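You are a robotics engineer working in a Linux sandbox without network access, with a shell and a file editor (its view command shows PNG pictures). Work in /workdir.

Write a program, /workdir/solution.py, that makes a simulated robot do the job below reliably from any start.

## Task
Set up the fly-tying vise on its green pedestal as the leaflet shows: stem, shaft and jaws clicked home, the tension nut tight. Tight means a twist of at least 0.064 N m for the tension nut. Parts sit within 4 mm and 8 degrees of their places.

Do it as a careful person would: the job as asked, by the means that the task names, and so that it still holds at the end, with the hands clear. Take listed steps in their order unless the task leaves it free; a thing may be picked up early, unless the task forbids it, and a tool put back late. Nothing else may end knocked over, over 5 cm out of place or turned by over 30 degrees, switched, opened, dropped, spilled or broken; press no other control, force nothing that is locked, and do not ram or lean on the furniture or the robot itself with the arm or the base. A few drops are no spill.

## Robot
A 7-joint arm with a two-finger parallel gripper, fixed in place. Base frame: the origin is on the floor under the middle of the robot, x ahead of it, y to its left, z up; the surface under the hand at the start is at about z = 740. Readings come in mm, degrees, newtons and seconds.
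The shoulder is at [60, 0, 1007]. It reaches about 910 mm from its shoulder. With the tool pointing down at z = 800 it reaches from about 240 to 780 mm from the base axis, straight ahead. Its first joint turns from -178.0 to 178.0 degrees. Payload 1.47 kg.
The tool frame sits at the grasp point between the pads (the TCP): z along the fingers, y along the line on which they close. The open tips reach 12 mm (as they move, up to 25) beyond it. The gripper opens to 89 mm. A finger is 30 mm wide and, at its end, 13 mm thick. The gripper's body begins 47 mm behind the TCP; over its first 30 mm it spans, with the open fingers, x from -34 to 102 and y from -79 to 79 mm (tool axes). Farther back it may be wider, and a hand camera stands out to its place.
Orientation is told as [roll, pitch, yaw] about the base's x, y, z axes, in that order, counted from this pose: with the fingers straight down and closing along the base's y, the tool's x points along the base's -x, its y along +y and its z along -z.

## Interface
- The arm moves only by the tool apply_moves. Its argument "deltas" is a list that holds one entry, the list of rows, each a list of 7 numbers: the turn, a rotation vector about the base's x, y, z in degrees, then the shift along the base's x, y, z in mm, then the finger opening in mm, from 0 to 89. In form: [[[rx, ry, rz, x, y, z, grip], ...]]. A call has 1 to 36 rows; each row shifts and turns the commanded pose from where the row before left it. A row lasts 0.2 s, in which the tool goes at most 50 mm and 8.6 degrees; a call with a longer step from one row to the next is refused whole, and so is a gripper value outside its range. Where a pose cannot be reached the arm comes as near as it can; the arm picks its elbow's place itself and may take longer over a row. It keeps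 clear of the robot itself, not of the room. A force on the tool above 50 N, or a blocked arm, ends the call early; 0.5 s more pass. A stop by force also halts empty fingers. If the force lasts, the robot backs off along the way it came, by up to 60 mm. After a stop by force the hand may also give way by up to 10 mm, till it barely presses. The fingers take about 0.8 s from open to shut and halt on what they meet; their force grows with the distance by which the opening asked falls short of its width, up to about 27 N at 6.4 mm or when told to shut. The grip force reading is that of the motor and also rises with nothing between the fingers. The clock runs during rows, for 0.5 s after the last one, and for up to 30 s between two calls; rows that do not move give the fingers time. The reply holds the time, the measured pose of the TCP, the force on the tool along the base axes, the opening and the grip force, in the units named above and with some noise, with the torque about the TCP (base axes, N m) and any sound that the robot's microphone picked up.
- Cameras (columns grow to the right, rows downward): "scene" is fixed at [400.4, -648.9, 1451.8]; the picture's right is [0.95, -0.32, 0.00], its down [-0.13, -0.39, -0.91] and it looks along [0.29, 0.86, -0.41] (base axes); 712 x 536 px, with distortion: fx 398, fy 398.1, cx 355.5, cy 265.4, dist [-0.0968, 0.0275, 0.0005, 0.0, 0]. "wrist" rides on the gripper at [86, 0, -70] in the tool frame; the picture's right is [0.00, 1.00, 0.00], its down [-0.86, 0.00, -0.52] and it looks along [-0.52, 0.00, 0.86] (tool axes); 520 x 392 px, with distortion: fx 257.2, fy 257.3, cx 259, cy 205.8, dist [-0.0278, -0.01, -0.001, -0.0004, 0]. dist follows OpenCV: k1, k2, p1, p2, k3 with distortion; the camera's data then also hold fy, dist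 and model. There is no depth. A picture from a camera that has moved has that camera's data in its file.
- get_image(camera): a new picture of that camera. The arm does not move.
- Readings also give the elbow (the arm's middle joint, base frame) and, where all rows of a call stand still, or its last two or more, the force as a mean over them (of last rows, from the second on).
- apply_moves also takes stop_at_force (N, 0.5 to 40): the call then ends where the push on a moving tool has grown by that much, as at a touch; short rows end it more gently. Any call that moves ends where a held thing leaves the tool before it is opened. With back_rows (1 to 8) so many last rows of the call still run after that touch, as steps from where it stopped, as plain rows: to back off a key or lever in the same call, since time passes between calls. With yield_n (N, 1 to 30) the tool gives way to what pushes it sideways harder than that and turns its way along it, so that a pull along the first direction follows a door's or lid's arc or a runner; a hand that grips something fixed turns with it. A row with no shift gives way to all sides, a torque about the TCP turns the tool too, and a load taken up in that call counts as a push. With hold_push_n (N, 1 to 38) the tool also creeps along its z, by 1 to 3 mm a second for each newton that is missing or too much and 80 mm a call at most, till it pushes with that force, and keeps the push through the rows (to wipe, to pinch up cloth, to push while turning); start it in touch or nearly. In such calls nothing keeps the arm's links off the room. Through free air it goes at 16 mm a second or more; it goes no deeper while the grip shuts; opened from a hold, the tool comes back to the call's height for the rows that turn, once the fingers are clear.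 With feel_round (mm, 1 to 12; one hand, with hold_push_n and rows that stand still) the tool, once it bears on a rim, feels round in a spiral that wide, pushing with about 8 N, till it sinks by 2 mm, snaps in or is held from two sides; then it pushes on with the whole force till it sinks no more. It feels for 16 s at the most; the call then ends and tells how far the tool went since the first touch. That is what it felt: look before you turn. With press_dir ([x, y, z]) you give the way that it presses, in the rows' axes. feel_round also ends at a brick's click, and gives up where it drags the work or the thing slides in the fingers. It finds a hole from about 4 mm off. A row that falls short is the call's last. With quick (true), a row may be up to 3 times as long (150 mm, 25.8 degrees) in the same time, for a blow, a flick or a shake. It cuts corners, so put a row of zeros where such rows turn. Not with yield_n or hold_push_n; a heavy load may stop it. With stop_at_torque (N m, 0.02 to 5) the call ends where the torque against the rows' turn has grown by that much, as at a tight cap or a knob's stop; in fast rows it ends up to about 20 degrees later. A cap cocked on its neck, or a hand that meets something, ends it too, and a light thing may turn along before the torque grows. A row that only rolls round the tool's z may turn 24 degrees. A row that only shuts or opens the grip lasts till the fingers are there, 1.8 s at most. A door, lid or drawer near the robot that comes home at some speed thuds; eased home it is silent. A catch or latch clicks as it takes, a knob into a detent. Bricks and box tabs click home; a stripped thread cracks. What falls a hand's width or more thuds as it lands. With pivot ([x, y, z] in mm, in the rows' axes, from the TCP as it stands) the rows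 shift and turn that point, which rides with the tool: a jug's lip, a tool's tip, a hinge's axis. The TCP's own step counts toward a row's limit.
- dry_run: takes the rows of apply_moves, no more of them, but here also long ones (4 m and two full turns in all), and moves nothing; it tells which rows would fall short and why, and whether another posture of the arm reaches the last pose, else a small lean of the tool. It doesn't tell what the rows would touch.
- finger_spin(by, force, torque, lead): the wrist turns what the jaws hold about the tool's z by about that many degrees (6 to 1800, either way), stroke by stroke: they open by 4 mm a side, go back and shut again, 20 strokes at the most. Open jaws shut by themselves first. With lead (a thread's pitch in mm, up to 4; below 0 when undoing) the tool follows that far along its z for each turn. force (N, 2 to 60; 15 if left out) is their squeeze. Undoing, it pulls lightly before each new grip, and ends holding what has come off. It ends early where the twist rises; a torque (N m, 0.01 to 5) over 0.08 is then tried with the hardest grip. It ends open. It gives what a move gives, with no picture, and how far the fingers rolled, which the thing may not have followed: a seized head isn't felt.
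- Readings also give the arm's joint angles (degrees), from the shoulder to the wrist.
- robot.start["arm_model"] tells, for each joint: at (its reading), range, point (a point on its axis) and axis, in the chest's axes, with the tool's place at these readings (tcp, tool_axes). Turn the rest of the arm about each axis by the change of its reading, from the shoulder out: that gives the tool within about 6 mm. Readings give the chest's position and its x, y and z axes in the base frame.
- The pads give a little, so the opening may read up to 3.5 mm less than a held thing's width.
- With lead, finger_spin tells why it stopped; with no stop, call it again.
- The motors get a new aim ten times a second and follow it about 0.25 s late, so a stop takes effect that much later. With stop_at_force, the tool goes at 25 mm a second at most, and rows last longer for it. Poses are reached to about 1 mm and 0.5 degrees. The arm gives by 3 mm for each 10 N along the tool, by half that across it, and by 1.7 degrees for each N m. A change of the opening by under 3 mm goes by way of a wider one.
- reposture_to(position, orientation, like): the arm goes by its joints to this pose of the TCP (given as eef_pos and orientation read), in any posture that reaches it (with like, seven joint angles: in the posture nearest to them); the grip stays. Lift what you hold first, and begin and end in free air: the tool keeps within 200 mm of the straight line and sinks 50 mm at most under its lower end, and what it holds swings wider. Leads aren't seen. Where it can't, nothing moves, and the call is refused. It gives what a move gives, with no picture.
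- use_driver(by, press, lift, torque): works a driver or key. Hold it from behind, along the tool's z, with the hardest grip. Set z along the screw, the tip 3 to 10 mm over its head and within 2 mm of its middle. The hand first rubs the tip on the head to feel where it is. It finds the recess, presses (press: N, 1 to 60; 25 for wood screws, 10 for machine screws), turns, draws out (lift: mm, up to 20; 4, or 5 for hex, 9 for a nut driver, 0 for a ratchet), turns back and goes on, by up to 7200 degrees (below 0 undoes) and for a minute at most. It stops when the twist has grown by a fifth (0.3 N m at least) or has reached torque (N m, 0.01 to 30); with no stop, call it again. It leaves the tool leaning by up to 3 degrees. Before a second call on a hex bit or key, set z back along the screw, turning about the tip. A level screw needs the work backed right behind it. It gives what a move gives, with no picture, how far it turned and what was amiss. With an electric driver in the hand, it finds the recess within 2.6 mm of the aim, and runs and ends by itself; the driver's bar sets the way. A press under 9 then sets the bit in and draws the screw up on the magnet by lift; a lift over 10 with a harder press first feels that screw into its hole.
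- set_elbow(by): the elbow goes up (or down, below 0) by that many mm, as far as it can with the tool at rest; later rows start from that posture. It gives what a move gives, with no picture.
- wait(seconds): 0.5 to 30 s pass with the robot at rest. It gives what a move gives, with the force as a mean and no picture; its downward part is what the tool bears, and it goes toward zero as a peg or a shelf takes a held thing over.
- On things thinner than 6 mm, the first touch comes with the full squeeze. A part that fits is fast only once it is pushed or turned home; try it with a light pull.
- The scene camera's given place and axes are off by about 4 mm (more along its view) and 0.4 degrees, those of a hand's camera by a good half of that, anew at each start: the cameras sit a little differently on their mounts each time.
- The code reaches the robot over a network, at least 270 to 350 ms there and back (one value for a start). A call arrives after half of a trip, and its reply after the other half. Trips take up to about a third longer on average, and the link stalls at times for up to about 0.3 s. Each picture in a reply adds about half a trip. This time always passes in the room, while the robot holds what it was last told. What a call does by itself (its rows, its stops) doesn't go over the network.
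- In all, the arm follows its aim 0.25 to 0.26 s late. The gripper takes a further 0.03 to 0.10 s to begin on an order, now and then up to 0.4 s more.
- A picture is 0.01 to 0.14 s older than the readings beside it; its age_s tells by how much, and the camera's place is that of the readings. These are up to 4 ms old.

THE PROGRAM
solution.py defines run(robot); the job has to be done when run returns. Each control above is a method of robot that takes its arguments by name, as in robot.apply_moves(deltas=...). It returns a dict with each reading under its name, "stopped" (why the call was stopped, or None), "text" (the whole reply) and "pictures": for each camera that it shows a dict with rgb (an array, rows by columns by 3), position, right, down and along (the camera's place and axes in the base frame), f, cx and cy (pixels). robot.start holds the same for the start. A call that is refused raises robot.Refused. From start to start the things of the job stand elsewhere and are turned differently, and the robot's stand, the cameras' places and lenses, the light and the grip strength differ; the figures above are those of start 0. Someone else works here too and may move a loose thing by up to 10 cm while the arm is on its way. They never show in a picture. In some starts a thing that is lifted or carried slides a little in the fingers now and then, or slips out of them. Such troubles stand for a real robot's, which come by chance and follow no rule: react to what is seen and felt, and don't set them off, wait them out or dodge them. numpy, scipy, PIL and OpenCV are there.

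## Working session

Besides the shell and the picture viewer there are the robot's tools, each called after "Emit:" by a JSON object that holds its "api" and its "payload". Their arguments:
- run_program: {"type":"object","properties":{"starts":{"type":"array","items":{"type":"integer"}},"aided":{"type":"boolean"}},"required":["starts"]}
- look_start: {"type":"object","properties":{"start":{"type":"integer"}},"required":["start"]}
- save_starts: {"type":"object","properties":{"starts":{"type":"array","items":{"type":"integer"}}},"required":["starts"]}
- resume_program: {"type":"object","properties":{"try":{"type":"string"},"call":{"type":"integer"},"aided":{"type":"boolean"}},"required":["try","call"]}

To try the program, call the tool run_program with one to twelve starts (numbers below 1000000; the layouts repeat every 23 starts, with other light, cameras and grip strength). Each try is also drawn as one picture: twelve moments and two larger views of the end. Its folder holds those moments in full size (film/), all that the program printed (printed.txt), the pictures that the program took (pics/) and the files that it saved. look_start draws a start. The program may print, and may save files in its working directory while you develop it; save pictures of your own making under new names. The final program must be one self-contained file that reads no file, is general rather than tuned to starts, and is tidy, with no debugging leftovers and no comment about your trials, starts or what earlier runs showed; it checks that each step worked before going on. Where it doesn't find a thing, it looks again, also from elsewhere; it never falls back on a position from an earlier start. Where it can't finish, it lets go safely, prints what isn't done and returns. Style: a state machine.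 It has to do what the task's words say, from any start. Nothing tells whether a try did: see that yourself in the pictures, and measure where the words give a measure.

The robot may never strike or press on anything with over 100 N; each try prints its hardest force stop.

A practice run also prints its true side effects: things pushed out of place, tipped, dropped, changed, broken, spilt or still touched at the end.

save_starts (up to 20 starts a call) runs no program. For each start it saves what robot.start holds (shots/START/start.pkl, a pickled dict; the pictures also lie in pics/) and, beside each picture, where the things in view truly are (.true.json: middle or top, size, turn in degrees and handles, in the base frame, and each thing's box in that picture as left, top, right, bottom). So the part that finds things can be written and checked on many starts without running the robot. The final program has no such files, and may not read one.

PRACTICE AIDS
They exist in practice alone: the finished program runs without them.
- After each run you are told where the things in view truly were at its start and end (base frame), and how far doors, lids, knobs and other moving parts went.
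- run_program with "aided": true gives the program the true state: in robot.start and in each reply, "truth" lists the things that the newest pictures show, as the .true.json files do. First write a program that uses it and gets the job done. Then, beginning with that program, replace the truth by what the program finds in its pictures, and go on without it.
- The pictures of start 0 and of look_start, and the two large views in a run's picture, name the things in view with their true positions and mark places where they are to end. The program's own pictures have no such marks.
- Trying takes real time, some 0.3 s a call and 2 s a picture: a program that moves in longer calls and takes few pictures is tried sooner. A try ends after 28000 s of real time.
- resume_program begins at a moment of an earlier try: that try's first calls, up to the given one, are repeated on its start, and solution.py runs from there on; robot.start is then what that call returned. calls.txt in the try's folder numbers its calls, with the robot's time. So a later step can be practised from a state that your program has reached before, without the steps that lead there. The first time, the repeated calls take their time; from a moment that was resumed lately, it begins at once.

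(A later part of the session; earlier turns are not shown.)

```bash
cd /workdir && cat src/b_kinematics.py src/c_vision.py
```

```text
# ---------------------------------------------------------------------------
# The arm's kinematics and the hand's shape.
# ---------------------------------------------------------------------------

SHOULDER = vec(60, 0, 1007)
UPPER_ARM, FOREARM = vec(52.5, 0, 293), vec(-77.5, 0, 342.6)
WRIST_TO_FLANGE, FLANGE_TO_TCP = vec(-76, 0, 97), vec(0, 0, 149.8)
TOOL_TWIST = np.diag([-1.0, -1, 1])
TOOL_DOWN = np.diag([-1.0, 1, -1])
JOINT_LOW = vec(-170, -110, -170, 3, -170, -90, -170)
JOINT_HIGH = vec(170, 112, 170, 165, 170, 170, 170)
CAMERA_MOUNT = pose((85.5, 0, -70.3), rotation((-24.368, -24.367, 87.587)))
WIDE_OPEN = 89.0


def about(axis, angles):
    """Rotation matrices about y or z, one for each angle."""
    cos, sin = np.cos(np.radians(angles)), np.sin(np.radians(angles))
    result = np.zeros(np.shape(angles) + (3, 3))
    i, j, k = (2, 0, 1) if axis == "y" else (0, 1, 2)
    result[..., i, i] = result[..., j, j] = cos
    result[..., j, i], result[..., i, j], result[..., k, k] = sin, -sin, 1
    return result


def forward(joints):
    """The tool's pose and the places of shoulder, elbow, wrist and flange."""
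    q = np.moveaxis(np.asarray(joints, float), -1, 0)
    upper = about("z", q[0]) @ about("y", q[1]) @ about("z", q[2])
    fore = upper @ about("y", q[3])
    hand = fore @ about("z", q[4]) @ about("y", q[5])
    elbow = SHOULDER + upper @ UPPER_ARM
    wrist = elbow + fore @ FOREARM
    flange = wrist + hand @ WRIST_TO_FLANGE
    tool = np.zeros(q.shape[1:] + (4, 4))
    tool[..., :3, :3] = hand @ about("z", q[6]) @ TOOL_TWIST
    tool[..., :3, 3], tool[..., 3, 3] = flange + hand @ FLANGE_TO_TCP, 1
    return tool, np.stack([SHOULDER + 0 * elbow, elbow, wrist, flange], -2)


def triad(first, second):
    side = unit(np.cross(first, second))
    return np.stack([first, side, np.cross(first, side)], -1)


def postures(tool, rolls=np.arange(-168.0, 169, 2)):
    """The joint angles that reach the pose, for each angle of the last joint."""
    hand = tool[:3, :3] @ TOOL_TWIST @ about("z", -rolls)
    reach = tool[:3, 3] - hand @ (WRIST_TO_FLANGE + FLANGE_TO_TCP) - SHOULDER
    a, b = norm(UPPER_ARM), norm(FOREARM)
    bend = ((reach ** 2).sum(1) - a * a - b * b) / (2 * a * b)
    q4 = angle_between(UPPER_ARM, FOREARM) + np.degrees(np.arccos(np.clip(bend, -1, 1)))
    elbow = about("y", q4)
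    line, own_line = unit(reach), unit(UPPER_ARM + elbow @ FOREARM)
    cos = (own_line * elbow[:, :, 2]).sum(1)
    sin = np.sqrt(1 - cos ** 2)
    lean = (hand[:, :, 1] * line).sum(1)
    u = unit(hand[:, :, 1] - lean[:, None] * line)
    swivel = -cos * lean / np.maximum(sin * np.sqrt(1 - lean ** 2), 1e-9)
    keep = np.tile((np.abs(bend) < 0.985) & (np.abs(swivel) < 1), 2)
    if not keep.any():
        return np.zeros((0, 7))
    aside = np.cross(line, u) * np.sqrt(np.maximum(1 - swivel ** 2, 0))[:, None]
    fore = np.vstack([cos[:, None] * line + sin[:, None] * (swivel[:, None] * u + s * aside) for s in (1, -1)])[keep]
    index = np.tile(np.arange(len(rolls)), 2)[keep]
    upper = triad(line[index], fore) @ triad(own_line[index], elbow[index, :, 2]).transpose(0, 2, 1)
    rest = (upper @ elbow[index]).transpose(0, 2, 1) @ hand[index]
    q = np.degrees(np.c_[np.arctan2(upper[:, 1, 2], upper[:, 0, 2]), np.arccos(np.clip(upper[:, 2, 2], -1, 1)),
                         np.arctan2(upper[:, 2, 1], -upper[:, 2, 0]), np.radians(q4[index]),
                         np.arctan2(-rest[:, 0, 1], rest[:, 1, 1]), np.arctan2(-rest[:, 2, 0], rest[:, 2, 2]),
                         np.radians(rolls[index])])
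    q = np.vstack([q, wrap(q * vec(1, -1, 1, 1, 1, 1, 1) + vec(180, 0, 180, 0, 0, 0, 0))])
    return q[((q > JOINT_LOW) & (q < JOINT_HIGH)).all(1)]


def strain(joints):
    """How awkward postures are: elbow out to the side, joints near their ends."""
    places = forward(joints)[1]
    line = unit(places[..., 2, :] - SHOULDER)
    out = places[..., 1, :] - SHOULDER
    out = unit(out - line * (out * line).sum(-1, keepdims=True))
    swivel = np.degrees(np.arccos(np.clip((out * unit(Z - line * line[..., 2:])).sum(-1), -1, 1)))
    room = np.minimum(joints - JOINT_LOW, JOINT_HIGH - joints)
    return ((swivel / 45) ** 2 + (np.maximum(0, 1 - room / 25) ** 2).sum(-1) + (joints[..., 2] / 90) ** 2
            + (joints[..., 4] / 130) ** 2 + (np.maximum(0, 60 - joints[..., 3]) / 20) ** 2)


def tip_reach(opening):
    """How far the finger tips stand beyond the TCP."""
    return np.sqrt(55 ** 2 - ((opening - 19) / 2) ** 2) - 29.8


def hand_boxes(opening):
    """The hand as boxes in the tool frame: rows of low and high corners. The
    first four are the pads and their backs."""
    tip, half = tip_reach(opening), opening / 2
    fingers = [(-15, half, tip - 38, 15, half + 6, tip), (-15, half + 6, tip - 45, 15, half + 13, tip - 8),
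               (-15, half, -50, 15, half + 27, tip - 38)]
    mirrored = [(x0, -y1, z0, x1, -y0, z1) for x0, y0, z0, x1, y1, z1 in fingers]
    body = [(-15, -84, -90, 15, 84, -45), (-37, -52, -150, 37, 52, -47), (-52, -35, -125, -30, 35, -80),
            (30, -18, -110, 114, 18, -62)]
    return np.array(fingers[:2] + mirrored[:2] + [fingers[2], mirrored[2]] + body, float).reshape(-1, 2, 3)


def box_distances(boxes, points):
    """Signed distances, boxes by points."""
    outside = np.maximum(boxes[:, None, 0] - points, points - boxes[:, None, 1])
    return np.linalg.norm(np.maximum(outside, 0), axis=2) + np.minimum(outside.max(2), 0)


def box_corners(boxes):
    choice = np.array([(i, j, k) for i in (0, 1) for j in (0, 1) for k in (0, 1)])
    return boxes[:, choice, np.arange(3)]
# ---------------------------------------------------------------------------
# Pictures, and fitting a shape's edges to them.
# ---------------------------------------------------------------------------


class Picture:
    """A picture freed of distortion. Its camera sits at carrier @ mount; the
    mount is shared between pictures, so that calibrating it improves all."""

    def __init__(self, shot, carrier=None, mount=None, opening=None):
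        self.focal = vec(shot["f"], shot.get("fy", shot["f"]))
        self.centre = vec(shot["cx"], shot["cy"])
        matrix = np.array([[self.focal[0], 0, shot["cx"]], [0, self.focal[1], shot["cy"]], [0, 0, 1]])
        self.size = vec(*shot["rgb"].shape[1::-1])
        maps = cv2.initUndistortRectifyMap(matrix, np.array(shot.get("dist", np.zeros(5)), float), None, matrix,
                                           shot["rgb"].shape[1::-1], cv2.CV_32FC1)
        self.rgb = cv2.remap(np.ascontiguousarray(shot["rgb"]), *maps, cv2.INTER_CUBIC,
                             borderMode=cv2.BORDER_REPLICATE)
        if carrier is None:
            carrier, mount = pose(shot["position"], frame(shot["along"], vec(*shot["right"]))), np.eye(4)
        self.carrier, self.mount, self.opening = carrier, mount, opening
        self.maps = {}

    @property
    def camera(self):
        return self.carrier @ self.mount

    @property
    def eye(self):
        return self.camera[:3, 3]

    @cached_property
    def tones(self):
        """Colours on a scale that gives dark edges their due."""
        return cv2.GaussianBlur(np.sqrt(self.rgb.astype(np.float32) + 4) * 16, (0, 0), 0.6)

    @cached_property
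    def logs(self):
        return np.log(cv2.GaussianBlur(self.rgb.astype(np.float32), (0, 0), 1.0) + 6)

    @cached_property
    def clear(self):
        """The pixels that the fingers leave free."""
        mask = np.zeros(self.rgb.shape[:2], np.uint8)
        mask[4:-4, 4:-4] = 1
        if self.opening is not None:
            for corners in box_corners(hand_boxes(self.opening)[:7]):
                corners[:, 2] = np.maximum(corners[:, 2], -55)
                pixels = self.project(apply(self.carrier, corners))[0]
                cv2.fillConvexPoly(mask, cv2.convexHull(np.round(pixels).astype(np.int32)), 0)
        return cv2.erode(mask, np.ones((5, 5), np.uint8)).astype(bool)

    def edge_map(self, slack):
        """For each pixel and each of eight directions, from 0 to 255: is there
        an edge with that normal within so many pixels?"""
        if slack not in self.maps:
            dx, dy = (cv2.Sobel(self.tones, cv2.CV_32F, k, 1 - k, scale=1 / 8) for k in (1, 0))
            xx, yy, xy = (dx * dx).sum(2), (dy * dy).sum(2), (dx * dy).sum(2)
            power, normal = np.hypot(xx - yy, 2 * xy), np.arctan2(2 * xy, xx - yy)
            strength = 255 * power / (power + 50 + 0.5 * cv2.dilate(power, np.ones((3, 3)))) * 1.5
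            disc = cv2.getStructuringElement(cv2.MORPH_ELLIPSE, (2 * slack + 1, 2 * slack + 1))
            layers = [strength * np.maximum(np.cos(normal - k * np.pi / 4), 0) ** 2 for k in range(8)]
            layers = [cv2.GaussianBlur(cv2.dilate(layer, disc), (0, 0), 0.3 + slack / 3) for layer in layers]
            self.maps[slack] = np.dstack(layers).astype(np.uint8)
        return self.maps[slack]

    def project(self, points):
        """Pixels of the points, and their depths."""
        camera = self.camera
        local = (points - camera[:3, 3]) @ camera[:3, :3]
        return local[..., :2] / np.maximum(local[..., 2:], 1) * self.focal + self.centre, local[..., 2]

    def on_level(self, pixels, height):
        """Where the pixels' rays meet a level plane."""
        rays = np.c_[(pixels - self.centre) / self.focal, np.ones(len(pixels))] @ self.camera[:3, :3].T
        return self.eye + rays * ((height - self.eye[2]) / np.minimum(rays[:, 2:], -1e-3))

    def read(self, image, pixels):
        index = np.clip(np.round(pixels), 0, self.size - 1).astype(int)
        return image[index[..., 1], index[..., 0]]

    def shows(self, points):
        pixels, depth = self.project(points)
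        return self.read(self.clear, pixels) & (depth > 20)

    def peaks(self, pixels, normals, reach):
        """Offsets and weights of the picture's edges along each normal."""
        steps = np.arange(-reach - 1, reach + 1.01, 0.5)
        tangents = np.c_[-normals[:, 1], normals[:, 0]]
        profile = 0
        for aside in (-1, 0, 1):
            places = ((pixels + aside * tangents)[:, None] + steps[:, None] * normals[:, None]).astype(np.float32)
            profile = profile + cv2.remap(self.tones, places, None, cv2.INTER_CUBIC,
                                          borderMode=cv2.BORDER_REPLICATE) / 3
        slope = np.linalg.norm(profile[:, 2:] - profile[:, :-2], axis=2)
        before, here, after = slope[:, :-2], slope[:, 1:-1], slope[:, 2:]
        is_peak = (here > before) & (here >= after)
        offsets = steps[2:-2] + 0.25 * (before - after) / np.minimum(before - 2 * here + after, -1e-6)
        weights = here ** 2 / (here ** 2 + 100) * (0.3 + 0.7 * here / (here.max(1, keepdims=True) + 1e-6))
        return offsets * is_peak, weights * is_peak


ROUGH = ((9, 3.5), (7, 2.5), (5, 1.7), (4, 1.1), (3, 0.8))
FINE = ROUGH[2:]


def visible_edges(shape, at, picture, screens=()):
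    """The shape's edge points that the picture shows, with their pixels and
    their normals in the picture. Screens are (shape, pose) pairs in the way."""
    eye = apply(inverse(at), picture.eye)
    points, tangents, exists = shape.edges(eye)
    points, tangents = points[exists], tangents[exists]
    placed = apply(at, points)
    pixels, depth = picture.project(placed)
    along = picture.project(placed + 0.1 * tangents @ at[:3, :3].T)[0] - pixels
    keep = picture.shows(placed) & (np.linalg.norm(along, axis=1) * depth > 0.025 * picture.focal[0])
    keep[keep] = ~shape.hides(points[keep], eye)
    for other, other_at in screens:
        back = inverse(other_at)
        keep[keep] = ~other.hides(apply(back, placed[keep]), apply(back, picture.eye), -0.4)
    along = unit(along[keep])
    return placed[keep], pixels[keep], np.c_[-along[:, 1], along[:, 0]]


@dataclass
class Match:
    at: np.ndarray
    score: float
    evidence: list      # for each picture: edge points, normals, and how well each agrees

    def own_score(self, rivals):
        """The score without the edges that other things account for."""
        total, count = 0.0, 5
        for picture, points, normals, agreement in self.evidence:
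            pixels, depth = picture.project(points)
            own = np.ones(len(points), bool)
            for shape, at in rivals:
                _, theirs, their_normals = visible_edges(shape, at, picture)
                close = cdist(pixels, theirs) < np.maximum(1.3 * picture.focal[0] / depth, 2.0)[:, None]
                own &= ~(close & (np.abs(normals @ their_normals.T) > 0.8)).any(1)
            total, count = total + agreement[own].sum(), count + len(points)
        return total / count


def fit(shape, guess, spread, pictures, screens=(), schedule=ROUGH, calibrate=False):
    """Moves the shape until its edges lie on the pictures' edges. The spread
    tells how far it may be from the guess: three shifts and three turns.
    With calibrate, the camera's mount on the hand is corrected as well."""
    at = guess.copy()
    limits = np.r_[spread, (2, 2, 3, 0.3, 0.3, 0.3) if calibrate else [1e-4] * 6, [0.25] * 3 * len(pictures)]
    total = np.zeros(len(limits))
    for reach, sigma in schedule:
        rows, offsets, weights, shown = [], [], [], []
        for k, picture in enumerate(pictures):
            points, pixels, normals = visible_edges(shape, at, picture, screens)
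            if len(points) < 4:
                continue
            axes, depth = picture.camera[:3, :3], picture.project(points)[1]
            pull = np.c_[normals * picture.focal, -(normals * (pixels - picture.centre)).sum(1)] / depth[:, None]
            pull = pull @ axes.T
            row = np.zeros((len(points), len(limits)))
            row[:, :6] = np.c_[pull, np.radians(np.cross(points - at[:3, 3], pull))]
            row[:, 6:12] = -np.c_[pull @ axes, np.radians(np.cross(points - picture.eye, pull)) @ axes]
            row[:, 12 + 3 * k:15 + 3 * k] = -pull
            slack = row[:, 12:] @ total[12:]
            offset, weight = picture.peaks(pixels + slack[:, None] * normals, normals, reach)
            rows.append(row), offsets.append(offset), weights.append(weight), shown.append((picture, points, normals))
        if not rows:
            return Match(guess, 0.0, [])
        rows, offsets, weights = np.vstack(rows), np.vstack(offsets), np.vstack(weights)
        stiffness, change = 6 * sigma ** 2 / limits ** 2, np.zeros(len(limits))
        for _ in range(8):
            belief = weights * np.exp(-0.5 * ((offsets - (rows @ change)[:, None]) / sigma) ** 2)
            belief /= belief.sum(1, keepdims=True) + 0.1
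            change = np.linalg.solve(rows.T @ (rows * belief.sum(1)[:, None]) + np.diag(stiffness),
                                     rows.T @ (belief * offsets).sum(1) - stiffness * total)
        total += change
        at = pose(at[:3, 3] + change[:3], rotation(change[3:6]) @ at[:3, :3])
        if calibrate:
            pictures[0].mount[:] = pictures[0].mount @ pose(change[6:9], rotation(change[9:12]))
    agreement = (weights * np.exp(-0.5 * ((offsets - (rows @ change)[:, None]) / 0.8) ** 2)).max(1)
    shares = np.split(agreement, np.cumsum([len(points) for _, points, _ in shown]))
    return Match(at, agreement.sum() / (len(agreement) + 5), [(*each, share) for each, share in zip(shown, shares)])


def rate(shape, poses, pictures, slack):
    """How well the shape's edges agree with the pictures in each of the poses,
    if they may be off by the slack."""
    total, count = np.zeros(len(poses)), np.full(len(poses), 0.3)
    middles = poses[:, :3, :3] @ shape.middle + poses[:, :3, 3]
    for picture in pictures:
        distances = np.linalg.norm(middles - picture.eye, axis=1)
        chosen = np.flatnonzero(picture.shows(middles) & (distances < 480))
        if not len(chosen):
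            continue
        edges = picture.edge_map(int(np.clip(round(slack * picture.focal[0] / distances[chosen].mean()), 0, 6)))
        for some in np.array_split(chosen, len(chosen) // 1000 + 1):
            local = (inverse(picture.camera) @ poses[some]).astype(np.float32)
            axes = local[:, :3, :3]
            sights = np.einsum("nij,ni->nj", poses[some, :3, :3], picture.eye - middles[some]).astype(np.float32)
            outlines = shape.outlines[(sights @ SIGHTS.T).argmax(1)]
            points, tangents = axes @ outlines[:, :3] + local[:, :3, 3:], axes @ outlines[:, 3:]
            rays = points[:, :2] / np.maximum(points[:, 2:], 1)
            along = tangents[:, :2] - rays * tangents[:, 2:]
            normal = (np.arctan2(along[:, 0], -along[:, 1]) * np.float32(8 / np.pi) + np.float32(8.5)).astype(int) & 7
            column, row = (np.clip(rays[:, k] * float(picture.focal[k]) + float(picture.centre[k] + 0.5), 0,
                                   float(picture.size[k] - 1)).astype(int) for k in (0, 1))
            seen, weight = picture.clear[row, column], np.minimum(1, 300 / distances[some]) ** 2
            total[some] += weight * (edges[row, column, normal] * seen).mean(1) / 255
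            count[some] += weight * seen.mean(1)
    return total / count


def polish(shape, at, spread, pictures, slacks=(3, 2, 2, 1, 1)):
    """The best rated pose near a guess, and its rating."""
    for k, slack in enumerate(slacks):
        poses = wobbled(at, vec(*spread) * 0.65 ** k, 250, shape.middle)
        ratings = rate(shape, poses, pictures, slack)
        at = poses[ratings.argmax()]
    return at, ratings.max()


def grid(reach, step):
    line = np.arange(-int(reach / step), int(reach / step) + 1) * float(step)
    return np.stack(np.meshgrid(line, line, [0]), -1).reshape(-1, 3)


def scattered(poses, offsets):
    """Each of the poses shifted by each of the offsets."""
    result = np.repeat(np.array(poses)[:, None], len(offsets), 1)
    result[..., :3, 3] += offsets
    return result.reshape(-1, 4, 4)


def search(shape, guess, reach, turns, pictures, step=2.0):
    """The best level shift within reach, with the best of the turns."""
    poses = scattered([turn(Z, angle, guess[:3, 3]) @ guess for angle in turns], grid(reach, step))
    return poses[rate(shape, poses, pictures, step / 2).argmax()]
```

```bash
cd /workdir && cat src/d_parts.py src/e_arm.py
```

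```text
# ---------------------------------------------------------------------------
# The kit. Places on the vise are given in the pedestal's frame: its origin is
# on the table under its middle, x runs to the socket's end, and the pegs are
# on the side of -y.
# ---------------------------------------------------------------------------

TABLE = 740.0
BOARD_SIDE, BOARD_TOP = 250.0, 8.0
PEDESTAL_SIZE = vec(170, 110, 16)
SOCKET = vec(50, 18, 37.6)
RED_PEG, YELLOW_PEG, RING = vec(-22, -33.7, 16), vec(18, -33.7, 16), vec(-62.4, -31.8, 16)
STEM_FOOT = vec(50, 18, 16)
AXLE = STEM_FOOT + (0, 0, 164)
LEVEL = frame(X, Z)


@dataclass
class Pinch:
    """A way to hold a part: the pads close along across, on the stretch from
    start to end, and the hand likes to come along approach."""
    start: tuple
    end: tuple
    across: np.ndarray
    width: float
    approach: np.ndarray
    cost: float = 0.0
    least: float = 5.0          # how much of the stretch the pads must cover


@dataclass(eq=False)
class Part:
    name: str
    colour: str                 # what shows at its mark
    shape: Shape
    goal: np.ndarray            # its pose on the vise
    way: np.ndarray             # the direction in which it goes on
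    depth: float                # its travel from first touch to home
    pinches: list
    spins: int = 1              # how many turns about its z leave it the same
    flip: np.ndarray = None     # the half turn that leaves it the same
    base: str = "pedestal"      # what it sits on
    spare: float = None         # if set, it goes on with the hand on its axis and the tips so far from its face

    @cached_property
    def mark(self):
        """The place by which it is looked for."""
        return self.shape.bounds[0].mean(0) if self.shape.radius > 30 else self.shape.middle

    @cached_property
    def twins(self):
        """The turns that leave it the same."""
        spun = [turn(Z, 360 * k / self.spins) for k in range(self.spins)]
        return spun if self.flip is None else spun + [self.flip @ twin for twin in spun]

    @cached_property
    def ups(self):
        """For each way in which it can rest on a level surface, its axis that points up."""
        shape = self.shape
        weight = np.average(shape.bounds.mean(1), 0, np.prod(np.ptp(shape.bounds, axis=1), 1))
        hull, found = ConvexHull(shape.cloud), [Z]
        for corners, plane in zip(shape.cloud[hull.simplices], hull.equations):
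            if np.linalg.lstsq((corners - weight).T, plane[:3], rcond=None)[0].min() > -1e-6 and all(
                    angle_between(twin[:3, :3] @ up, -plane[:3]) > 15 for up in found for twin in self.twins):
                found.append(-plane[:3])
        return found


def slab(shape, x0, x1, width, z0, z1, **options):
    return shape.box(((x0 + x1) / 2, 0, (z0 + z1) / 2), (x1 - x0, width, z1 - z0), **options)


def upright(radius, bore, height):
    return Shape().tube((0, 0, 0), (0, 0, height), radius, bore)


def round_pinch(radius, low, high):
    return Pinch((0, 0, low), (0, 0, high), Y, 2 * radius, -Z, 0, min(0.4 * (high - low) - 1, 7))


def hub_pinches(radius, height, across):
    return [Pinch((0, 0, 0), (0, 0, height), heading(across + angle), 2 * radius, -Z, abs(angle) / 60)
            for angle in (0, 22, -22, 45, -45)]


def ring_part(name, colour, radius, bore, height, goal, way, depth, base, spare=None):
    return Part(name, colour, upright(radius, bore, height), goal, way, depth, [round_pinch(radius, 0, height)],
                12, turn(X, 180, (0, 0, height / 2)), base, spare)


def spool(colour, peg):
    shape = Shape().tube((0, 0, 27), (0, 0, 29), 10.8, 3.2).tube((0, 0, 0), (0, 0, 2), 10.8, 3.2)
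    shape.rod((0, 0, 2), (0, 0, 27), 10)
    return Part(colour + " spool", colour, shape, shift(peg), -Z, 20, [round_pinch(10.3, 0, 29)], 12, turn(X, 180, (0, 0, 14.5)))


def cup():
    return Part("stacker cup", "yellow", upright(9.3, 7.4, 32), shift(RING), -Z, 7.5, [round_pinch(9.3, 10, 32)], 12)


def funnel():
    shape = Shape().rod((0, 0, 24), (0, 0, 36), 10.7, rims="se").circle((0, 0, 36), Z, 8.8)
    shape.rod((0, 0, 0), (0, 0, 24), 6.95, rims="s")
    return Part("stacker funnel", "pale", shape, shift(RING + 8 * Z), -Z, 24, [round_pinch(10.7, 24, 36)], 12)


def stem():
    shape = Shape(2).box((0, 0, 10), (8.6, 8.6, 20)).rod((0, 0, 20), (0, 0, 60.2), 6.3, rims="se")
    shape.rod((0, 0, 60.2), (0, 0, 135.1), 4.66, rims="e")
    shape.spacing = 1
    shape.box((0, 0, 143.1), (6.4, 6.4, 16))
    pinches = [Pinch((0, 0, 110), (0, 0, 135), heading(a), 9.3, -Z, 0.1 * (a > 0), 12) for a in range(0, 90, 10)]
    return Part("stem", "any", shape, shift(STEM_FOOT), -Z, 20, pinches, 4)


def cradle():
    shape = upright(9.8, 5.2, 13.2)
    shape.spacing = 3
    shape.rod((-9.8, 0, 7.7), (-132, 0, 7.7), 2.1).rod((-142, 0, 17), (-142, 0, 81), 2.1)
    shape.rod((-132, 0, 7.7), (-142, 0, 17), 2.1, edges=False)
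    for side in (-1, 1):
        shape.rod((-142, 0, 81), (-142, 14 * side, 92), 1.8)
    pinches = hub_pinches(9.8, 13.2, 90) + [Pinch((-142, 0, 60), (-142, 0, 85), X, 4.2, -Z, 2, 12),
                                            Pinch((-60, 0, 7.7), (-35, 0, 7.7), Y, 4.2, -Z, 2, 12),
                                            Pinch((-55, 0, 7.7), (-30, 0, 7.7), Z, 4.2, Y, 1, 12)]
    return Part("bobbin cradle", "black", shape, shift(STEM_FOOT + 70.2 * Z), -Z, 81, pinches, base="stem")


def sight_arm():
    shape = upright(9.85, 5.5, 13.4)
    shape.spacing = 2
    shape.rod((0, 9.85, 6.7), (0, 36, 6.7), 2.4).rod((-10, 45.4, 6.7), (-81.8, 45.4, 6.7), 2.4)
    shape.rod((0, 36, 6.7), (-10, 45.4, 6.7), 2.4, edges=False).box((-99.4, 45.4, 11.8), (35, 10.6, 20.4))
    for side in (-1.85, 1.85):
        shape.line((-81.8, 45.4 + side, 22), (-116.9, 45.4 + side, 22))
    pinches = hub_pinches(9.85, 13.4, 0) + [Pinch((-108, 45.4, 13), (-84, 45.4, 13), Y, 10.6, -Z, 1.5, 12),
                                            Pinch((-108, 45.4, 12), (-84, 45.4, 12), Z, 20.4, Y, 2, 12)]
    return Part("sight arm", "red", shape, shift(STEM_FOOT + 99.9 * Z), -Z, 51, pinches, base="stem")


def plate():
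    shape = Shape(3).box((0, 0, 31.3), (84.5, 2.4, 62.6))
    pinches = [Pinch((0, 0, 40), (0, 0, 62.6), Y, 2.4, -Z, 0, 12)]
    return Part("sight plate", "pale", shape, shift(STEM_FOOT + (-99.4, 45.4, 104.9)), -Z, 17, pinches, 2,
                turn(X, 180, (0, 0, 31.3)), "sight arm")


def head():
    shape = Shape().rod((-15.6, 0, 0), (-11, 0, 0), 12.8, rims="se").circle((-15.6, 0, 0), X, 4.5)
    shape.rod((-11, 0, 0), (13.7, 0, 0), 10.85, rims="se").circle((13.7, 0, 0), X, 5.3)
    slab(shape, -8.4, 8.4, 16.8, -29, -9.5)
    pinches = [Pinch((-1, 0, -9), (-1, 0, 9), X, 29.3, -Z, 0.2, 12), Pinch((-4, 0, 0), (13, 0, 0), Y, 21.7, -Z, 0, 12)]
    return Part("head", "any", shape, shift(AXLE), -Z, 16, pinches, base="stem")


def shaft():
    shape = slab(Shape(), -33.5, -18.9, 14.7, -37.7, -23.1).square((-33.5, 0, -30.4), X, 9)
    slab(shape, -18.9, -10.5, 9, -37.7, 7.2)
    shape.rod((-9.7, 0, 0), (0, 0, 0), 7.7, rims="se").rod((0, 0, 0), (34, 0, 0), 3.9, rims="e")
    slab(shape, 34, 43.4, 5.6, -2.8, 2.8).rod((43.4, 0, 0), (51.5, 0, 0), 2.3)
    pinches = [Pinch((-22, 0, -27), (-6, 0, 0), Y, 15.2, -Z, 0, 15),
               Pinch((-33, 0, -30.4), (-20, 0, -30.4), Z, 14.6, Y, 0.5, 10)]
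    pinches += [Pinch((-9.7, 0, 0), (0, 0, 0), rotation(X * roll) @ Y, 15.4, rotation(X * roll) @ -Z,
                      0.3 + abs(roll) / 60, 8) for roll in (12, -12, 22, -22, 32, -32)]
    return Part("shaft", "any", shape, shift(AXLE - 15.6 * X), X, 51.5, pinches, base="head")


def crank():
    shape = Shape().box((0, 0, 0), (17.8, 17.8, 9.4)).square((0, 0, 4.7), Z, 7.4).square((0, 0, -4.7), Z, 7.4)
    shape.rod((8.9, 0, 0), (50.4, 0, 0), 2.3).rod((50.4, 0, 0), (55.9, 0, 0), 3.3, 6.3)
    shape.rod((55.9, 0, 0), (62, 0, 0), 6.3).rod((62, 0, 0), (68.1, 0, 0), 6.3, 3.3)
    pinches = [Pinch((0, 0, -4.7), (0, 0, 4.7), Y, 17.8, -Z, 0, 3.5),
               Pinch((53, 0, 0), (65, 0, 0), Y, 12.6, -Z, 2.5, 8)]
    return Part("crank", "black", shape, pose(AXLE + 22.6 * X, LEVEL), -X, 18, pinches, 1, turn(X, 180), "shaft")


def jaw():
    shape = slab(slab(Shape(), -5.9, 0, 10.6, -5.3, 5.3), 0, 14, 7.5, -3.75, 3.75)
    shape.rod((-4, 0, 0), (-26.4, 0, 15.2), 5.85, rims="e").rod((-26.4, 0, 15.2), (-45.8, 0, 28.4), 4.5, 0.7, edges=False)
    shape.rod((-19, -10, 9), (-1, -10.5, -2), 1.7, edges=False)
    up = vec(0.563, 0, 0.827)
    for i, j in ((1, 1), (1, -1), (-1, 1), (-1, -1)):
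        shape.line(vec(-26.4, 0, 15.2) + 4.45 * i * Y + 4.25 * j * up, vec(-45.8, 0, 28.4) + i * Y + 1.2 * j * up)
    pinches = [Pinch((-8, -3.1, 1), (-27, -3.1, 13), Y, 17.9, -Z, 0, 21),
               Pinch((-10, 0, 4.1), (-26, 0, 15), up, 11.7, Y, 0.5, 12)]
    return Part("jaws", "black", shape, shift(AXLE + (-49.1, 0, -30.4)), X, 14, pinches, base="shaft")


PARTS = {part.name: part for part in (
    spool("red", RED_PEG), spool("yellow", YELLOW_PEG), cup(), funnel(), stem(),
    ring_part("stop collar", "yellow", 10.65, 5.65, 10, shift(STEM_FOOT + 60.2 * Z), -Z, 91, "stem"),
    cradle(),
    ring_part("spacer sleeve", "pale", 7.9, 4.95, 15.5, shift(STEM_FOOT + 84.4 * Z), -Z, 67, "stem"),
    sight_arm(), plate(), head(), shaft(),
    ring_part("washer", "blue", 9.8, 4.2, 4, pose(AXLE + 13.7 * X, LEVEL), -X, 22, "shaft", 1.2),
    crank(),
    ring_part("tension nut", "pale", 10.65, 3.8, 10, pose(AXLE + 28.6 * X, LEVEL), -X, 7.3, "shaft", 3),
    jaw())}


def pedestal_shape():
    length, width, height = PEDESTAL_SIZE
    shape = Shape(1.5).box((0, 0, height / 2), PEDESTAL_SIZE, edges=False)
    shape.box((*SOCKET[:2], (height + SOCKET[2]) / 2), (21.8, 21.8, SOCKET[2] - height)).square(SOCKET, Z, 10.7)
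    for peg in (RED_PEG, YELLOW_PEG):
        shape.rod(peg, peg + 17.7 * Z, 2.85, rims="s").rod(peg + 17.7 * Z, peg + 19.5 * Z, 2.85, 1.4, edges=False)
    shape.tube(RING, RING + 7 * Z, 12.8, 10)
    shape.spacing = 5
    return shape.loop([(a * (length / 2 - 1), b * (width / 2 - 1), height - 1)
                       for a, b in ((1, 1), (1, -1), (-1, -1), (-1, 1))])


def board_shape(pegs, blocks):
    """A board with its top at z = 0: pegs as x, y, radius, blocks as x, y, size."""
    half = BOARD_SIDE / 2
    shape = Shape(6).loop([(half, half, 0), (half, -half, 0), (-half, -half, 0), (-half, half, 0)])
    shape.cloud = shape.creases[:, :3]
    shape.spacing = 2
    for x, y, radius in pegs:
        shape.rod((x, y, 0), (x, y, 8), radius, rims="e")
    for x, y, size in blocks:
        shape.box((x, y, size[2] / 2), size)
    return shape


PEDESTAL = pedestal_shape()
BOARDS = {
    "stem board": board_shape([(95.5, 27, 4.5), (96, -34, 4.5), (96, -95.5, 4.5), (34.5, -96, 4.5), (-36.5, -96, 3),
                               (-92.5, -96, 3)],
                              [(-95, 94.5, (23.5, 23.5, 20.5)), (-20.5, 104.6, (62, 12, 10))]),
    "head board": board_shape([(-90, -38, 6), (60, -29.5, 6), (60, 25.5, 3.5), (-61, -97, 13), (10, -96.5, 11.5),
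                               (-36.6, -40, 6)],
                              [(-20.5, 14.6, (18.8, 18, 17.5)), (49.2, 84.6, (10, 25, 33)), (7, 84.6, (14, 25, 9))]),
}
# The boards' holders: where a part sits in one, and how far it is drawn out before it can be lifted.
HOLDERS = {"stem": ("stem board", shift(-95, 94.5, 0), 0), "sight plate": ("stem board", shift(-20.5, 104.6, 0), 0),
           "head": ("head board", shift(-87, 84.5, 29), 0), "shaft": ("head board", shift(33, 84.8, 37.6), 0),
           "tension nut": ("head board", shift(-36.6, -40, 8.5), 0), "jaws": ("head board", shift(-34.3, 14.5, 8.3), 19)}


def leaflet_shape():
    """The leaflet on its stand, from the middle of its lower edge; it leans back along y."""
    shape = Shape(10)
    shape.box((0, 1, 148.5), (420, 2, 297), at=turn(X, -30))
    shape.cloud = np.array([(x, s / 2, s * 0.866) for x in range(-210, 211, 12) for s in range(0, 301, 12)], float)
    return shape


LEAFLET = leaflet_shape()
CLICKING = ("stem", "shaft", "jaws")
NUT = "tension nut"
# Where the parts that swing about the stem are taken to turn them: the finger tips' place and the width there.
TILLERS = {"bobbin cradle": (vec(-142, 0, 84), 31.6), "sight arm": (vec(-99.4, 45.4, 11), 10.6),
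           "sight plate": (vec(0, 0, 50), 2.4)}
# ---------------------------------------------------------------------------
# The robot's controls.
# ---------------------------------------------------------------------------


class Setback(Exception):
    """A step that did not work out and may be tried again."""


def floats(values):
    return [float(value) for value in values]


class Arm:
    def __init__(self, robot):
        self.robot = robot
        self.mount = CAMERA_MOUNT.copy()
        self.grip = min(WIDE_OPEN, robot.start["opening"])
        self.note(robot.start)

    def note(self, reply, aim=None, trust=0.0):
        """Takes in a reply. The tool's pose is a blend of the joint angles, the
        pose reading and, as far as it is trusted, the pose that was asked for."""
        self.reply = reply
        self.joints = vec(*reply["joint angles"])
        self.opening = reply["opening"]
        self.force = vec(*reply.get("mean force", reply["contact_force"]))
        axes = Rotation.from_euler("xyz", reply["orientation"], degrees=True).as_matrix() @ TOOL_DOWN
        self.tool = blend(forward(self.joints)[0], pose(reply["eef_pos"], axes), 0.2)
        self.aim = self.tool if aim is None else aim
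        if gap(self.tool, self.aim)[0] < 1.5:
            self.tool = blend(self.tool, self.aim, trust)
        return reply

    def jump(self, joints):
        """Goes to a posture by the joints."""
        aim = forward(joints)[0]
        angles = Rotation.from_matrix(aim[:3, :3] @ TOOL_DOWN).as_euler("xyz", degrees=True)
        try:
            reply = self.robot.reposture_to(position=floats(aim[:3, 3]), orientation=floats(angles),
                                            like=floats(joints))
        except self.robot.Refused as refusal:
            raise Setback(f"the arm refused a move ({refusal})")
        self.note(reply, None if reply["stopped"] else aim, 0.7)
        if reply["stopped"]:
            raise Setback(f"a move was stopped ({reply['stopped']})")

    def move(self, target, step=20.0, angle=6.0, rest=0, **options):
        """Goes straight to a pose, in rows of the given length. Tells whether
        it got there without being stopped."""
        distance, twist = gap(self.aim, target)
        count = min(36 - rest, int(max(distance / step, twist / angle)) + 1)
        row = floats(np.r_[rotvec(target @ inverse(self.aim)), target[:3, 3] - self.aim[:3, 3]] / count)
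        rows = [row + [float(self.grip)]] * count + [[0.0] * 6 + [float(self.grip)]] * rest
        reply = self.robot.apply_moves(deltas=[rows], **options)
        gave_way = reply["stopped"] or "yield_n" in options or "hold_push_n" in options
        self.note(reply, None if gave_way else target, 0.3)
        return not reply["stopped"]

    def fingers(self, opening):
        self.grip = float(np.clip(opening, 0, WIDE_OPEN))
        self.note(self.robot.apply_moves(deltas=[[[0.0] * 6 + [self.grip]]]), self.aim, 0.3)

    def look(self):
        shot = self.robot.get_image(camera="wrist")["pictures"]["wrist"]
        return Picture(shot, self.tool, self.mount, self.opening)
```

```bash
cd /workdir && cat src/f_plan.py src/g_find.py
```

```text
# ---------------------------------------------------------------------------
# What stands where, and moves and views that keep clear of it.
# ---------------------------------------------------------------------------

OPEN_MARGINS = vec(1.5, 1.5, 1.5, 1.5, 4, 4, 5, 5, 5, 5)    # for each of the hand's boxes
SHUT_MARGINS = vec(0.2, 0.2, 0.2, 0.2, 1, 1, 4, 4, 4, 4)
FINGER_PLAY = 9.0
LIFT = 45.0


class World:
    def __init__(self):
        self.shapes, self.poses = {}, {}
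        self.mounted = []               # the parts that are on the pedestal
        self.floor = TABLE              # the hand stays above this
        self.border = np.zeros((0, 3))  # points round the known part of the table
        self.cache = {}

    def copy(self):
        other = copy.copy(self)
        other.shapes, other.poses, other.mounted = dict(self.shapes), dict(self.poses), list(self.mounted)
        other.cache = {}
        return other

    def without(self, name):
        if name not in self.cache:
            other = self.copy()
            other.drop(name)
            self.cache[name] = other
        return self.cache[name]

    def put(self, name, shape, at):
        self.shapes[name], self.poses[name] = shape, at
        self.cache = {}

    def drop(self, name):
        self.shapes.pop(name, None), self.poses.pop(name, None)
        self.mounted = [other for other in self.mounted if other != name]
        self.cache = {}

    def mount(self, name, at):
        self.drop(name)
        self.put(name, PARTS[name].shape, at)
        self.mounted.append(name)

    def move_pedestal(self, at):
        motion = at @ inverse(self.poses["pedestal"])
        for name in ["pedestal"] + self.mounted:
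            self.put(name, self.shapes[name], motion @ self.poses[name])

    def goal(self, part):
        """The part's place and its way there, going by the thing that it sits on."""
        vise = self.poses[part.base]
        if part.base != "pedestal":
            vise = vise @ inverse(PARTS[part.base].goal)
        return vise @ part.goal, vise[:3, :3] @ part.way

    def in_holder(self, name):
        if name not in HOLDERS or name not in self.poses:
            return False
        board, seat, _ = HOLDERS[name]
        middle = PARTS[name].shape.middle
        return norm(apply(self.poses[name], middle) - apply(self.poses[board] @ seat, middle)) < 8

    def pull(self, name):
        """The move that frees a part of its holder."""
        return -HOLDERS[name][2] * self.poses[name][:3, 0] if self.in_holder(name) else np.zeros(3)

    def cloud(self, skip=()):
        if skip not in self.cache:
            clouds = [apply(self.poses[name], shape.cloud) for name, shape in self.shapes.items() if name not in skip]
            self.cache[skip] = np.vstack(clouds + [np.zeros((1, 3))])
        return self.cache[skip]

    def level(self, points, grow=0.0):
        """The height of what lies under each point: table, board or pedestal."""
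        heights = np.full(len(points), self.floor)
        slabs = [(name, vec(BOARD_SIDE, BOARD_SIDE), BOARD_TOP) for name in BOARDS]
        for name, size, top in slabs + [("pedestal", PEDESTAL_SIZE[:2], PEDESTAL_SIZE[2])]:
            if name in self.poses:
                over = (np.abs(apply(inverse(self.poses[name]), points)[:, :2]) < size / 2 + grow).all(1)
                heights[over] = np.maximum(heights[over], TABLE + top)
        return heights

    def on_table(self, point):
        return cv2.pointPolygonTest(np.float32(self.border[:, :2]), floats(point[:2]), False) > 0

    def screens(self, point, skip=(), within=130):
        """The things near a point that may hide it."""
        return [(shape, self.poses[name]) for name, shape in self.shapes.items() if name not in skip
                and np.linalg.norm(apply(self.poses[name], shape.cloud) - point, axis=1).min() < within]

    def box_room(self, at, boxes, margins):
        """How much farther than their margins the boxes are from all things."""
        corners = apply(at, box_corners(boxes).reshape(-1, 3))
        heights = (corners[:, 2] - self.level(corners, 1.0)).reshape(-1, 8).min(1)
        room = (heights - np.where(margins > 1.5, margins, 0.2)).min()
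        if room >= 0:
            cloud = self.cloud()
            near = cloud[((cloud > corners.min(0) - 30) & (cloud < corners.max(0) + 30)).all(1)]
            if len(near):
                room = min(room, (box_distances(boxes, apply(inverse(at), near)).min(1) - margins).min())
        return min(room, 25.0)

    def hand_room(self, tool, opening, margins=OPEN_MARGINS):
        return self.box_room(tool, hand_boxes(opening), margins)

    def arm_room(self, joints):
        tool, (_, elbow, wrist, flange) = forward(joints)
        centres = np.array([elbow, (elbow + wrist) / 2, (elbow + 3 * wrist) / 4, wrist, flange,
                            flange - 55 * tool[:3, 2], flange - 110 * tool[:3, 2]])
        radii = vec(75, 65, 65, 75, 55, 55, 60)
        cloud = self.cloud()
        cloud = cloud[cloud[:, 2] > centres[:, 2].min() - 100]
        room = (centres[:, 2] - radii - self.floor - 20).min()
        if len(cloud):
            room = min(room, (np.linalg.norm(cloud - centres[:, None], axis=2).min(1) - radii).min())
        ends = np.vstack([centres[3:], apply(tool, [(0, 0, 0), (90, 0, -85)])])
        trunk = np.c_[ends[:, :2] - SHOULDER[:2], np.maximum(ends[:, 2] - SHOULDER[2] - 40, 0)]
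        return min(room, np.linalg.norm(trunk, axis=1).min() - 175)

    def room(self, joints, opening, load=None):
        """Room of the arm and hand, and of a load given as (shape, pose in the hand)."""
        tool = forward(joints)[0]
        room = min(self.arm_room(joints) + 10, self.hand_room(tool, opening))
        if load and room >= 0:
            room = min(room, self.load_room(load[0], tool @ load[1]))
        return room

    def load_room(self, shape, at):
        return self.box_room(at, shape.bounds, np.full(len(shape.bounds), 2.0))

    def posture(self, tool, near=None, loyalty=400.0):
        """The best posture for a pose, and its cost; None if there is none."""
        options = postures(tool)
        if len(options):
            costs = strain(options)
            if near is not None:
                costs = costs + np.abs(options - near).max(1) / loyalty
            for k in np.argsort(costs)[:48:8]:
                if self.arm_room(options[k]) >= 0:
                    return options[k], costs[k]
        return None

    def route(self, start, goal, opening, load=None):
        """Postures that lead from start to goal, higher up if need be."""
        def raised(joints):
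            options = [(0, joints)]
            for height in (50, 110, 190):
                found = self.posture(shift(height * Z) @ forward(joints)[0], joints, 20.0)
                if found and passable(joints, found[0], 10):
                    options.append((height, found[0]))
            return options

        def passable(first, second, margin):
            ends = [self.room(joints, opening, load) - 3 for joints in (first, second)]
            count = int(np.abs(second - first).max() / 2.5) + 2
            shares = np.arange(1, count) / count
            return all(self.room(first + (second - first) * share, opening, load)
                       >= min(margin, ends[0] + 120 * share, ends[1] + 120 * (1 - share))
                       for share in shares[np.argsort(np.arange(count - 1) % 4, kind="stable")])

        def stages(stops):
            return [a + (b - a) * (k + 1) / count for a, b in zip(stops, stops[1:]) if a is not b
                    for count in [int(np.abs(b - a).max() / 75) + 1] for k in range(count)]

        if passable(start, goal, 18):
            return stages([start, goal])
        ends = sorted(product(raised(start), raised(goal)), key=lambda pair: pair[0][0] + pair[1][0])
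        middle = (start + goal) / 2
        home = vec(bearing(forward(start)[0][:3, 3] + forward(goal)[0][:3, 3] - 2 * SHOULDER), -15, 0, 85,
                   middle[4], 60, middle[6])
        for margin, via in product((18, 6), ([], [home])):
            for (_, first), (_, last) in ends:
                stops = [first] + via + [last]
                if all(passable(a, b, margin) for a, b in zip(stops, stops[1:])):
                    return stages([start] + stops + [goal])
        raise Setback("no clear way for the arm")

    def views(self, target, count, distance, start, skip, leans, seen, load):
        """Postures from which the hand's camera sees a point from several sides."""
        options = []
        for side, lean in product(range(0, 360, 30), leans):
            for farther in (0, 20, 45, 75):
                tool = view_pose(target, side, lean, distance + farther)
                if self.hand_room(tool, WIDE_OPEN) > 12 and (not load or self.load_room(load[0], tool @ load[1]) > 12):
                    found = self.posture(tool, start)
                    if found and found[1] < 4:
                        options.append((found[1] + farther / 50 + lean / 100, found[0],
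                                        apply(tool, CAMERA_MOUNT[:3, 3])))
                    break
        screens = self.screens(target, skip)
        options = [(cost + 3 * any(shape.hides(apply(inverse(at), [target]), apply(inverse(at), eye), 3)[0]
                                   for shape, at in screens), joints, eye) for cost, joints, eye in options]
        chosen, eyes = [], list(seen)
        while options and len(chosen) < count:
            def merit(option):
                spread = min([angle_between(option[2] - target, eye - target) for eye in eyes] + [55])
                return spread / 18 - option[0]
            _, joints, eye = options.pop(max(range(len(options)), key=lambda k: merit(options[k])))
            chosen.append(joints), eyes.append(eye)
        return sorted(chosen, key=lambda joints: joints[6], reverse=bool(start[6] > 0))


def view_pose(target, side, lean, distance):
    """The tool's pose with its camera on that side of the target, which it sees
    above the fingers."""
    axes = frame(-Z * np.cos(np.radians(lean)) - heading(side) * np.sin(np.radians(lean)), heading(side))
    return pose(target - axes @ (CAMERA_MOUNT[:3, 3] + distance * unit(vec(-0.22, 0, 1))), axes)


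def survey_pose(reach, side, tilt):
    """The tool's pose for a picture from high above the table, tilted outward."""
    outward = heading(side)
    axes = frame(-Z * np.cos(np.radians(tilt)) + outward * np.sin(np.radians(tilt)), outward)
    eye = vec(*SHOULDER[:2], TABLE + 285 + 0.7 * tilt) + reach * outward
    return pose(eye - axes @ CAMERA_MOUNT[:3, 3], axes)
# ---------------------------------------------------------------------------
# Finding things in pictures.
# ---------------------------------------------------------------------------

CELL = 4.0
CELL_LINE = np.arange(-960, 961, CELL)
CELLS = np.stack(np.meshgrid(CELL_LINE + SHOULDER[0], CELL_LINE, [TABLE]), -1)[:, :, 0]
GREEN, BLUE, BRIGHT = np.float32([[-0.6, 1, -0.4], [-1, 0, 1], [0.3, 0.5, 0.2]])
COLOURS = {"red": lambda colours: colours @ GREEN < -0.25,
           "yellow": lambda colours: colours @ GREEN > 0.12,
           "blue": lambda colours: (colours @ (BLUE - 2 * GREEN) > 0.25) & (colours @ BLUE > 0.05)
           & (colours @ BRIGHT > -0.7),
           "pale": lambda colours: (colours @ BRIGHT > 0.05) & (np.abs(colours @ BLUE + 0.52) < 0.38),
           "black": lambda colours: colours @ BRIGHT < -0.8,
           "any": lambda colours: colours @ BRIGHT < np.inf}


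def plan_view(pictures, height):
    """The pictures' colours laid out on a level plane, and where they reach."""
    points = CELLS + height * Z
    total, weights = np.zeros(CELLS.shape), np.zeros(CELLS.shape[:2])
    for picture in pictures:
        near = np.linalg.norm(points - picture.eye, axis=2) < 600
        near[near] = picture.shows(points[near])
        weight = (300 / np.linalg.norm(points[near] - picture.eye, axis=1)) ** 6
        total[near] += picture.read(picture.logs, picture.project(points[near])[0]) * weight[:, None]
        weights[near] += weight
    return total / np.maximum(weights, 1e-9)[..., None], weights > 0


def rectangles(view, size, yaws, count=1):
    """Where the view is high on a rectangle and low round it: contrasts and poses."""
    reach = int(norm(size) / 2 / CELL) + 8
    offsets = np.stack(np.meshgrid(*[np.arange(-reach, reach + 1) * CELL] * 2), -1)
    maps = []
    for yaw in yaws:
        outside = (np.abs(offsets @ rotation(Z * yaw)[:2, :2]) - vec(*size) / 2).max(2)
        inner, rim = (outside < 0) * (1.0 + 2 * (outside > -20)), (outside > 0) & (outside < 20)
        maps.append(cv2.filter2D(np.float32(view), -1, np.float32(inner / inner.sum() - rim / rim.sum()),
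                                 borderType=cv2.BORDER_CONSTANT))
    best, found = np.max(maps, 0), []
    for _ in range(count):
        cell = np.unravel_index(best.argmax(), best.shape)
        found.append((best[cell], pose(CELLS[cell], rotation(Z * yaws[np.argmax([each[cell] for each in maps])]))))
        best[np.linalg.norm(CELLS - CELLS[cell], axis=2) < min(size)] = -9
    return found


class Overview:
    """What pictures from above show of the table. Colours are taken relative to
    the table's own blue, which frees them of the light's."""

    def __init__(self, pictures):
        self.pictures = pictures
        colours, self.seen = plan_view(pictures, 5)
        blue = colours @ BLUE
        self.cloth = np.median(colours[self.seen & (blue > np.percentile(blue[self.seen], 85) - 0.15)], 0)
        green, blue, bright = ((colours - self.cloth) @ measure for measure in (GREEN, BLUE, BRIGHT))
        self.bare = self.seen & (np.abs(blue) < 0.22) & (np.abs(bright) < 0.4)
        wide = cv2.morphologyEx(np.uint8(self.bare), cv2.MORPH_OPEN, np.ones((4, 4)))
        self.top = cv2.fillConvexPoly(wide * 0, cv2.convexHull(cv2.findNonZero(wide)), 1).astype(bool)
        self.green = self.top & (green > 0.045) & (blue > -0.85) & (blue < -0.2)
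        self.wood = self.top & self.seen & (blue < -0.85)
        self.white = self.seen & (bright > 0.25) & (blue > -0.8)

    def pedestal(self):
        _, at = rectangles(self.green, PEDESTAL_SIZE[:2], range(0, 180, 5))[0]
        guesses = [search(PEDESTAL, at @ turn(Z, half), 10, range(-6, 7, 2), self.pictures) for half in (0, 180)]
        return best_fit(PEDESTAL, guesses, FLAT, self.pictures)

    def boards(self):
        """The better way to give the two squares of wood to the two boards."""
        squares = [at for _, at in rectangles(self.wood, (BOARD_SIDE, BOARD_SIDE), range(0, 90, 3), 2)]
        matches = [[best_fit(shape, [at @ shift(BOARD_TOP * Z) @ turn(Z, angle) for angle in (0, 90, 180, 270)],
                             FLAT, self.pictures) for at in squares] for shape in BOARDS.values()]
        pairs = (matches[0][0], matches[1][1]), (matches[0][1], matches[1][0])
        return dict(zip(BOARDS, max(pairs, key=lambda pair: pair[0].score + pair[1].score)))

    def leaflet(self, ahead):
        """The leaflet's pose, if it shows; it faces the robot from about that bearing."""
        view = self.white * 1.0 - self.bare
        contrast, at = rectangles(view, (420, 40), ahead - 90 + np.arange(-40, 41, 2))[0]
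        return at @ shift(0, -20, 0) if contrast > 0.4 else None


FLAT = (5, 5, 0.01, 0.01, 0.01, 3)


def best_fit(shape, guesses, spread, pictures, screens=()):
    return max((fit(shape, guess, spread, pictures, screens) for guess in guesses), key=lambda match: match.score)


def nearest(pictures, point, most=5):
    return sorted((picture for picture in pictures if picture.shows(point[None])[0]),
                  key=lambda picture: norm(picture.eye - point))[:most]


def mean_reading(pictures, points, reading):
    """The mean over the pictures of reading(picture, pixels, pixels per mm) at each point."""
    total, count = np.zeros(len(points)), np.full(len(points), 1e-3)
    for picture in pictures:
        distances = np.linalg.norm(points - picture.eye, axis=1)
        shown = picture.shows(points) & (distances < 480)
        if shown.any():
            scale = picture.focal[0] / np.median(distances[shown])
            total[shown] += reading(picture, picture.project(points[shown])[0], scale)
            count[shown] += 1
    return total / count


def busy(pictures, points):
    """Whether edges run more than one way near each point."""
    def crossing(picture, pixels, scale):
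        edges = picture.read(picture.edge_map(int(np.clip(9 * scale, 4, 16))), pixels)
        return np.minimum(edges[:, :4], edges[:, 4:]).mean(1) / 255
    return mean_reading(pictures, points, crossing) > 0.15


def coloured(pictures, points, colour, cloth):
    """Whether the colour shows near each point."""
    def share(picture, pixels, scale):
        return picture.read(cv2.blur(np.float32(COLOURS[colour](picture.logs - cloth)), [int(30 * scale)] * 2), pixels)
    return mean_reading(pictures, points, share) > 0.018


def resting_poses(part, ups):
    """Poses of the part on the level z = 0, with its mark over the origin."""
    poses, cloud = [], part.shape.cloud
    for up in ups:
        at = pose(axes=frame(up).T)
        at = shift(-apply(at, part.mark) * (1, 1, 0) - apply(at, cloud)[:, 2].min() * Z) @ at
        reach = np.linalg.norm(apply(at, cloud)[:, :2], axis=1).max()
        count = 1 if part.spins > 4 and abs(up[2]) > 0.99 else int(np.clip(reach, 18, 90))
        poses += [turn(Z, 360 * k / count) @ at for k in range(count)]
    return poses


def candidates(part, ups, spots, pictures, most=6):
    """The best matches of the part, resting at any of the spots."""
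    shape, rests = part.shape, resting_poses(part, ups)
    large = shape.radius > 30
    poses = scattered(rests, spots[(np.round(spots[:, :2] / CELL) % 2 == 0).all(1)] if large else spots)
    ratings = rate(shape, poses, pictures, 4 if large else 2)
    middles, polished = poses[:, :3, :3] @ shape.middle + poses[:, :3, 3], []
    while len(polished) < 3 * most and len(poses) and ratings.max() > 0.15:
        k = ratings.argmax()
        polished.append(polish(shape, poses[k], (3, 3, 3, 7, 7, 4) if large else (2, 2, 3, 10, 10, 10), pictures))
        alike = np.abs(poses[:, :3, 2] @ poses[k, :3, 2]) > 0.7
        ratings[(np.linalg.norm(middles - middles[k], axis=1) < 12) & alike] = 0
    polished.sort(key=lambda pair: -pair[1])
    return [fit(shape, at, (3, 3, 3, 6, 6, 6), nearest(pictures, apply(at, shape.middle)), schedule=FINE)
            for at, _ in polished[:most]]


def find_parts(names, pictures, world, cells, cloth, any_way_up, least=0.3):
    """Looks for parts that are not in the world, and puts those found into it."""
    spots = np.c_[cells[:, :2], world.level(cells)]
    spots = spots[busy(pictures, spots + 6 * Z)]
    known = world.cloud(("pedestal", *BOARDS))
    spots = spots[KDTree(known).query(spots + 6 * Z)[0] > 7]
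    queue = []
    for name in names:
        part = PARTS[name]
        ups = part.ups if any_way_up or part.spins > 4 else [Z]
        for match in candidates(part, ups, spots[coloured(pictures, spots + 12 * Z, part.colour, cloth)], pictures):
            cloud = apply(match.at, part.shape.cloud)
            if (-5 < (cloud[:, 2] - world.level(cloud, -2)).min() < 11
                    and coloured(pictures, apply(match.at, [part.mark]), part.colour, cloth)[0]):
                queue.append((match.score, name, match))
    found = {}
    while queue:
        queue.sort(key=lambda entry: entry[0] + 0.2 * (PARTS[entry[1]].shape.radius > 30))
        score, name, match = queue.pop()
        if name not in found and score > least:
            shape = PARTS[name].shape
            own = match.own_score(world.screens(apply(match.at, shape.middle), within=shape.radius + 20))
            if own < score:
                queue.append((own, name, match))
            else:
                found[name] = score
                world.put(name, shape, match.at)
    return found
```

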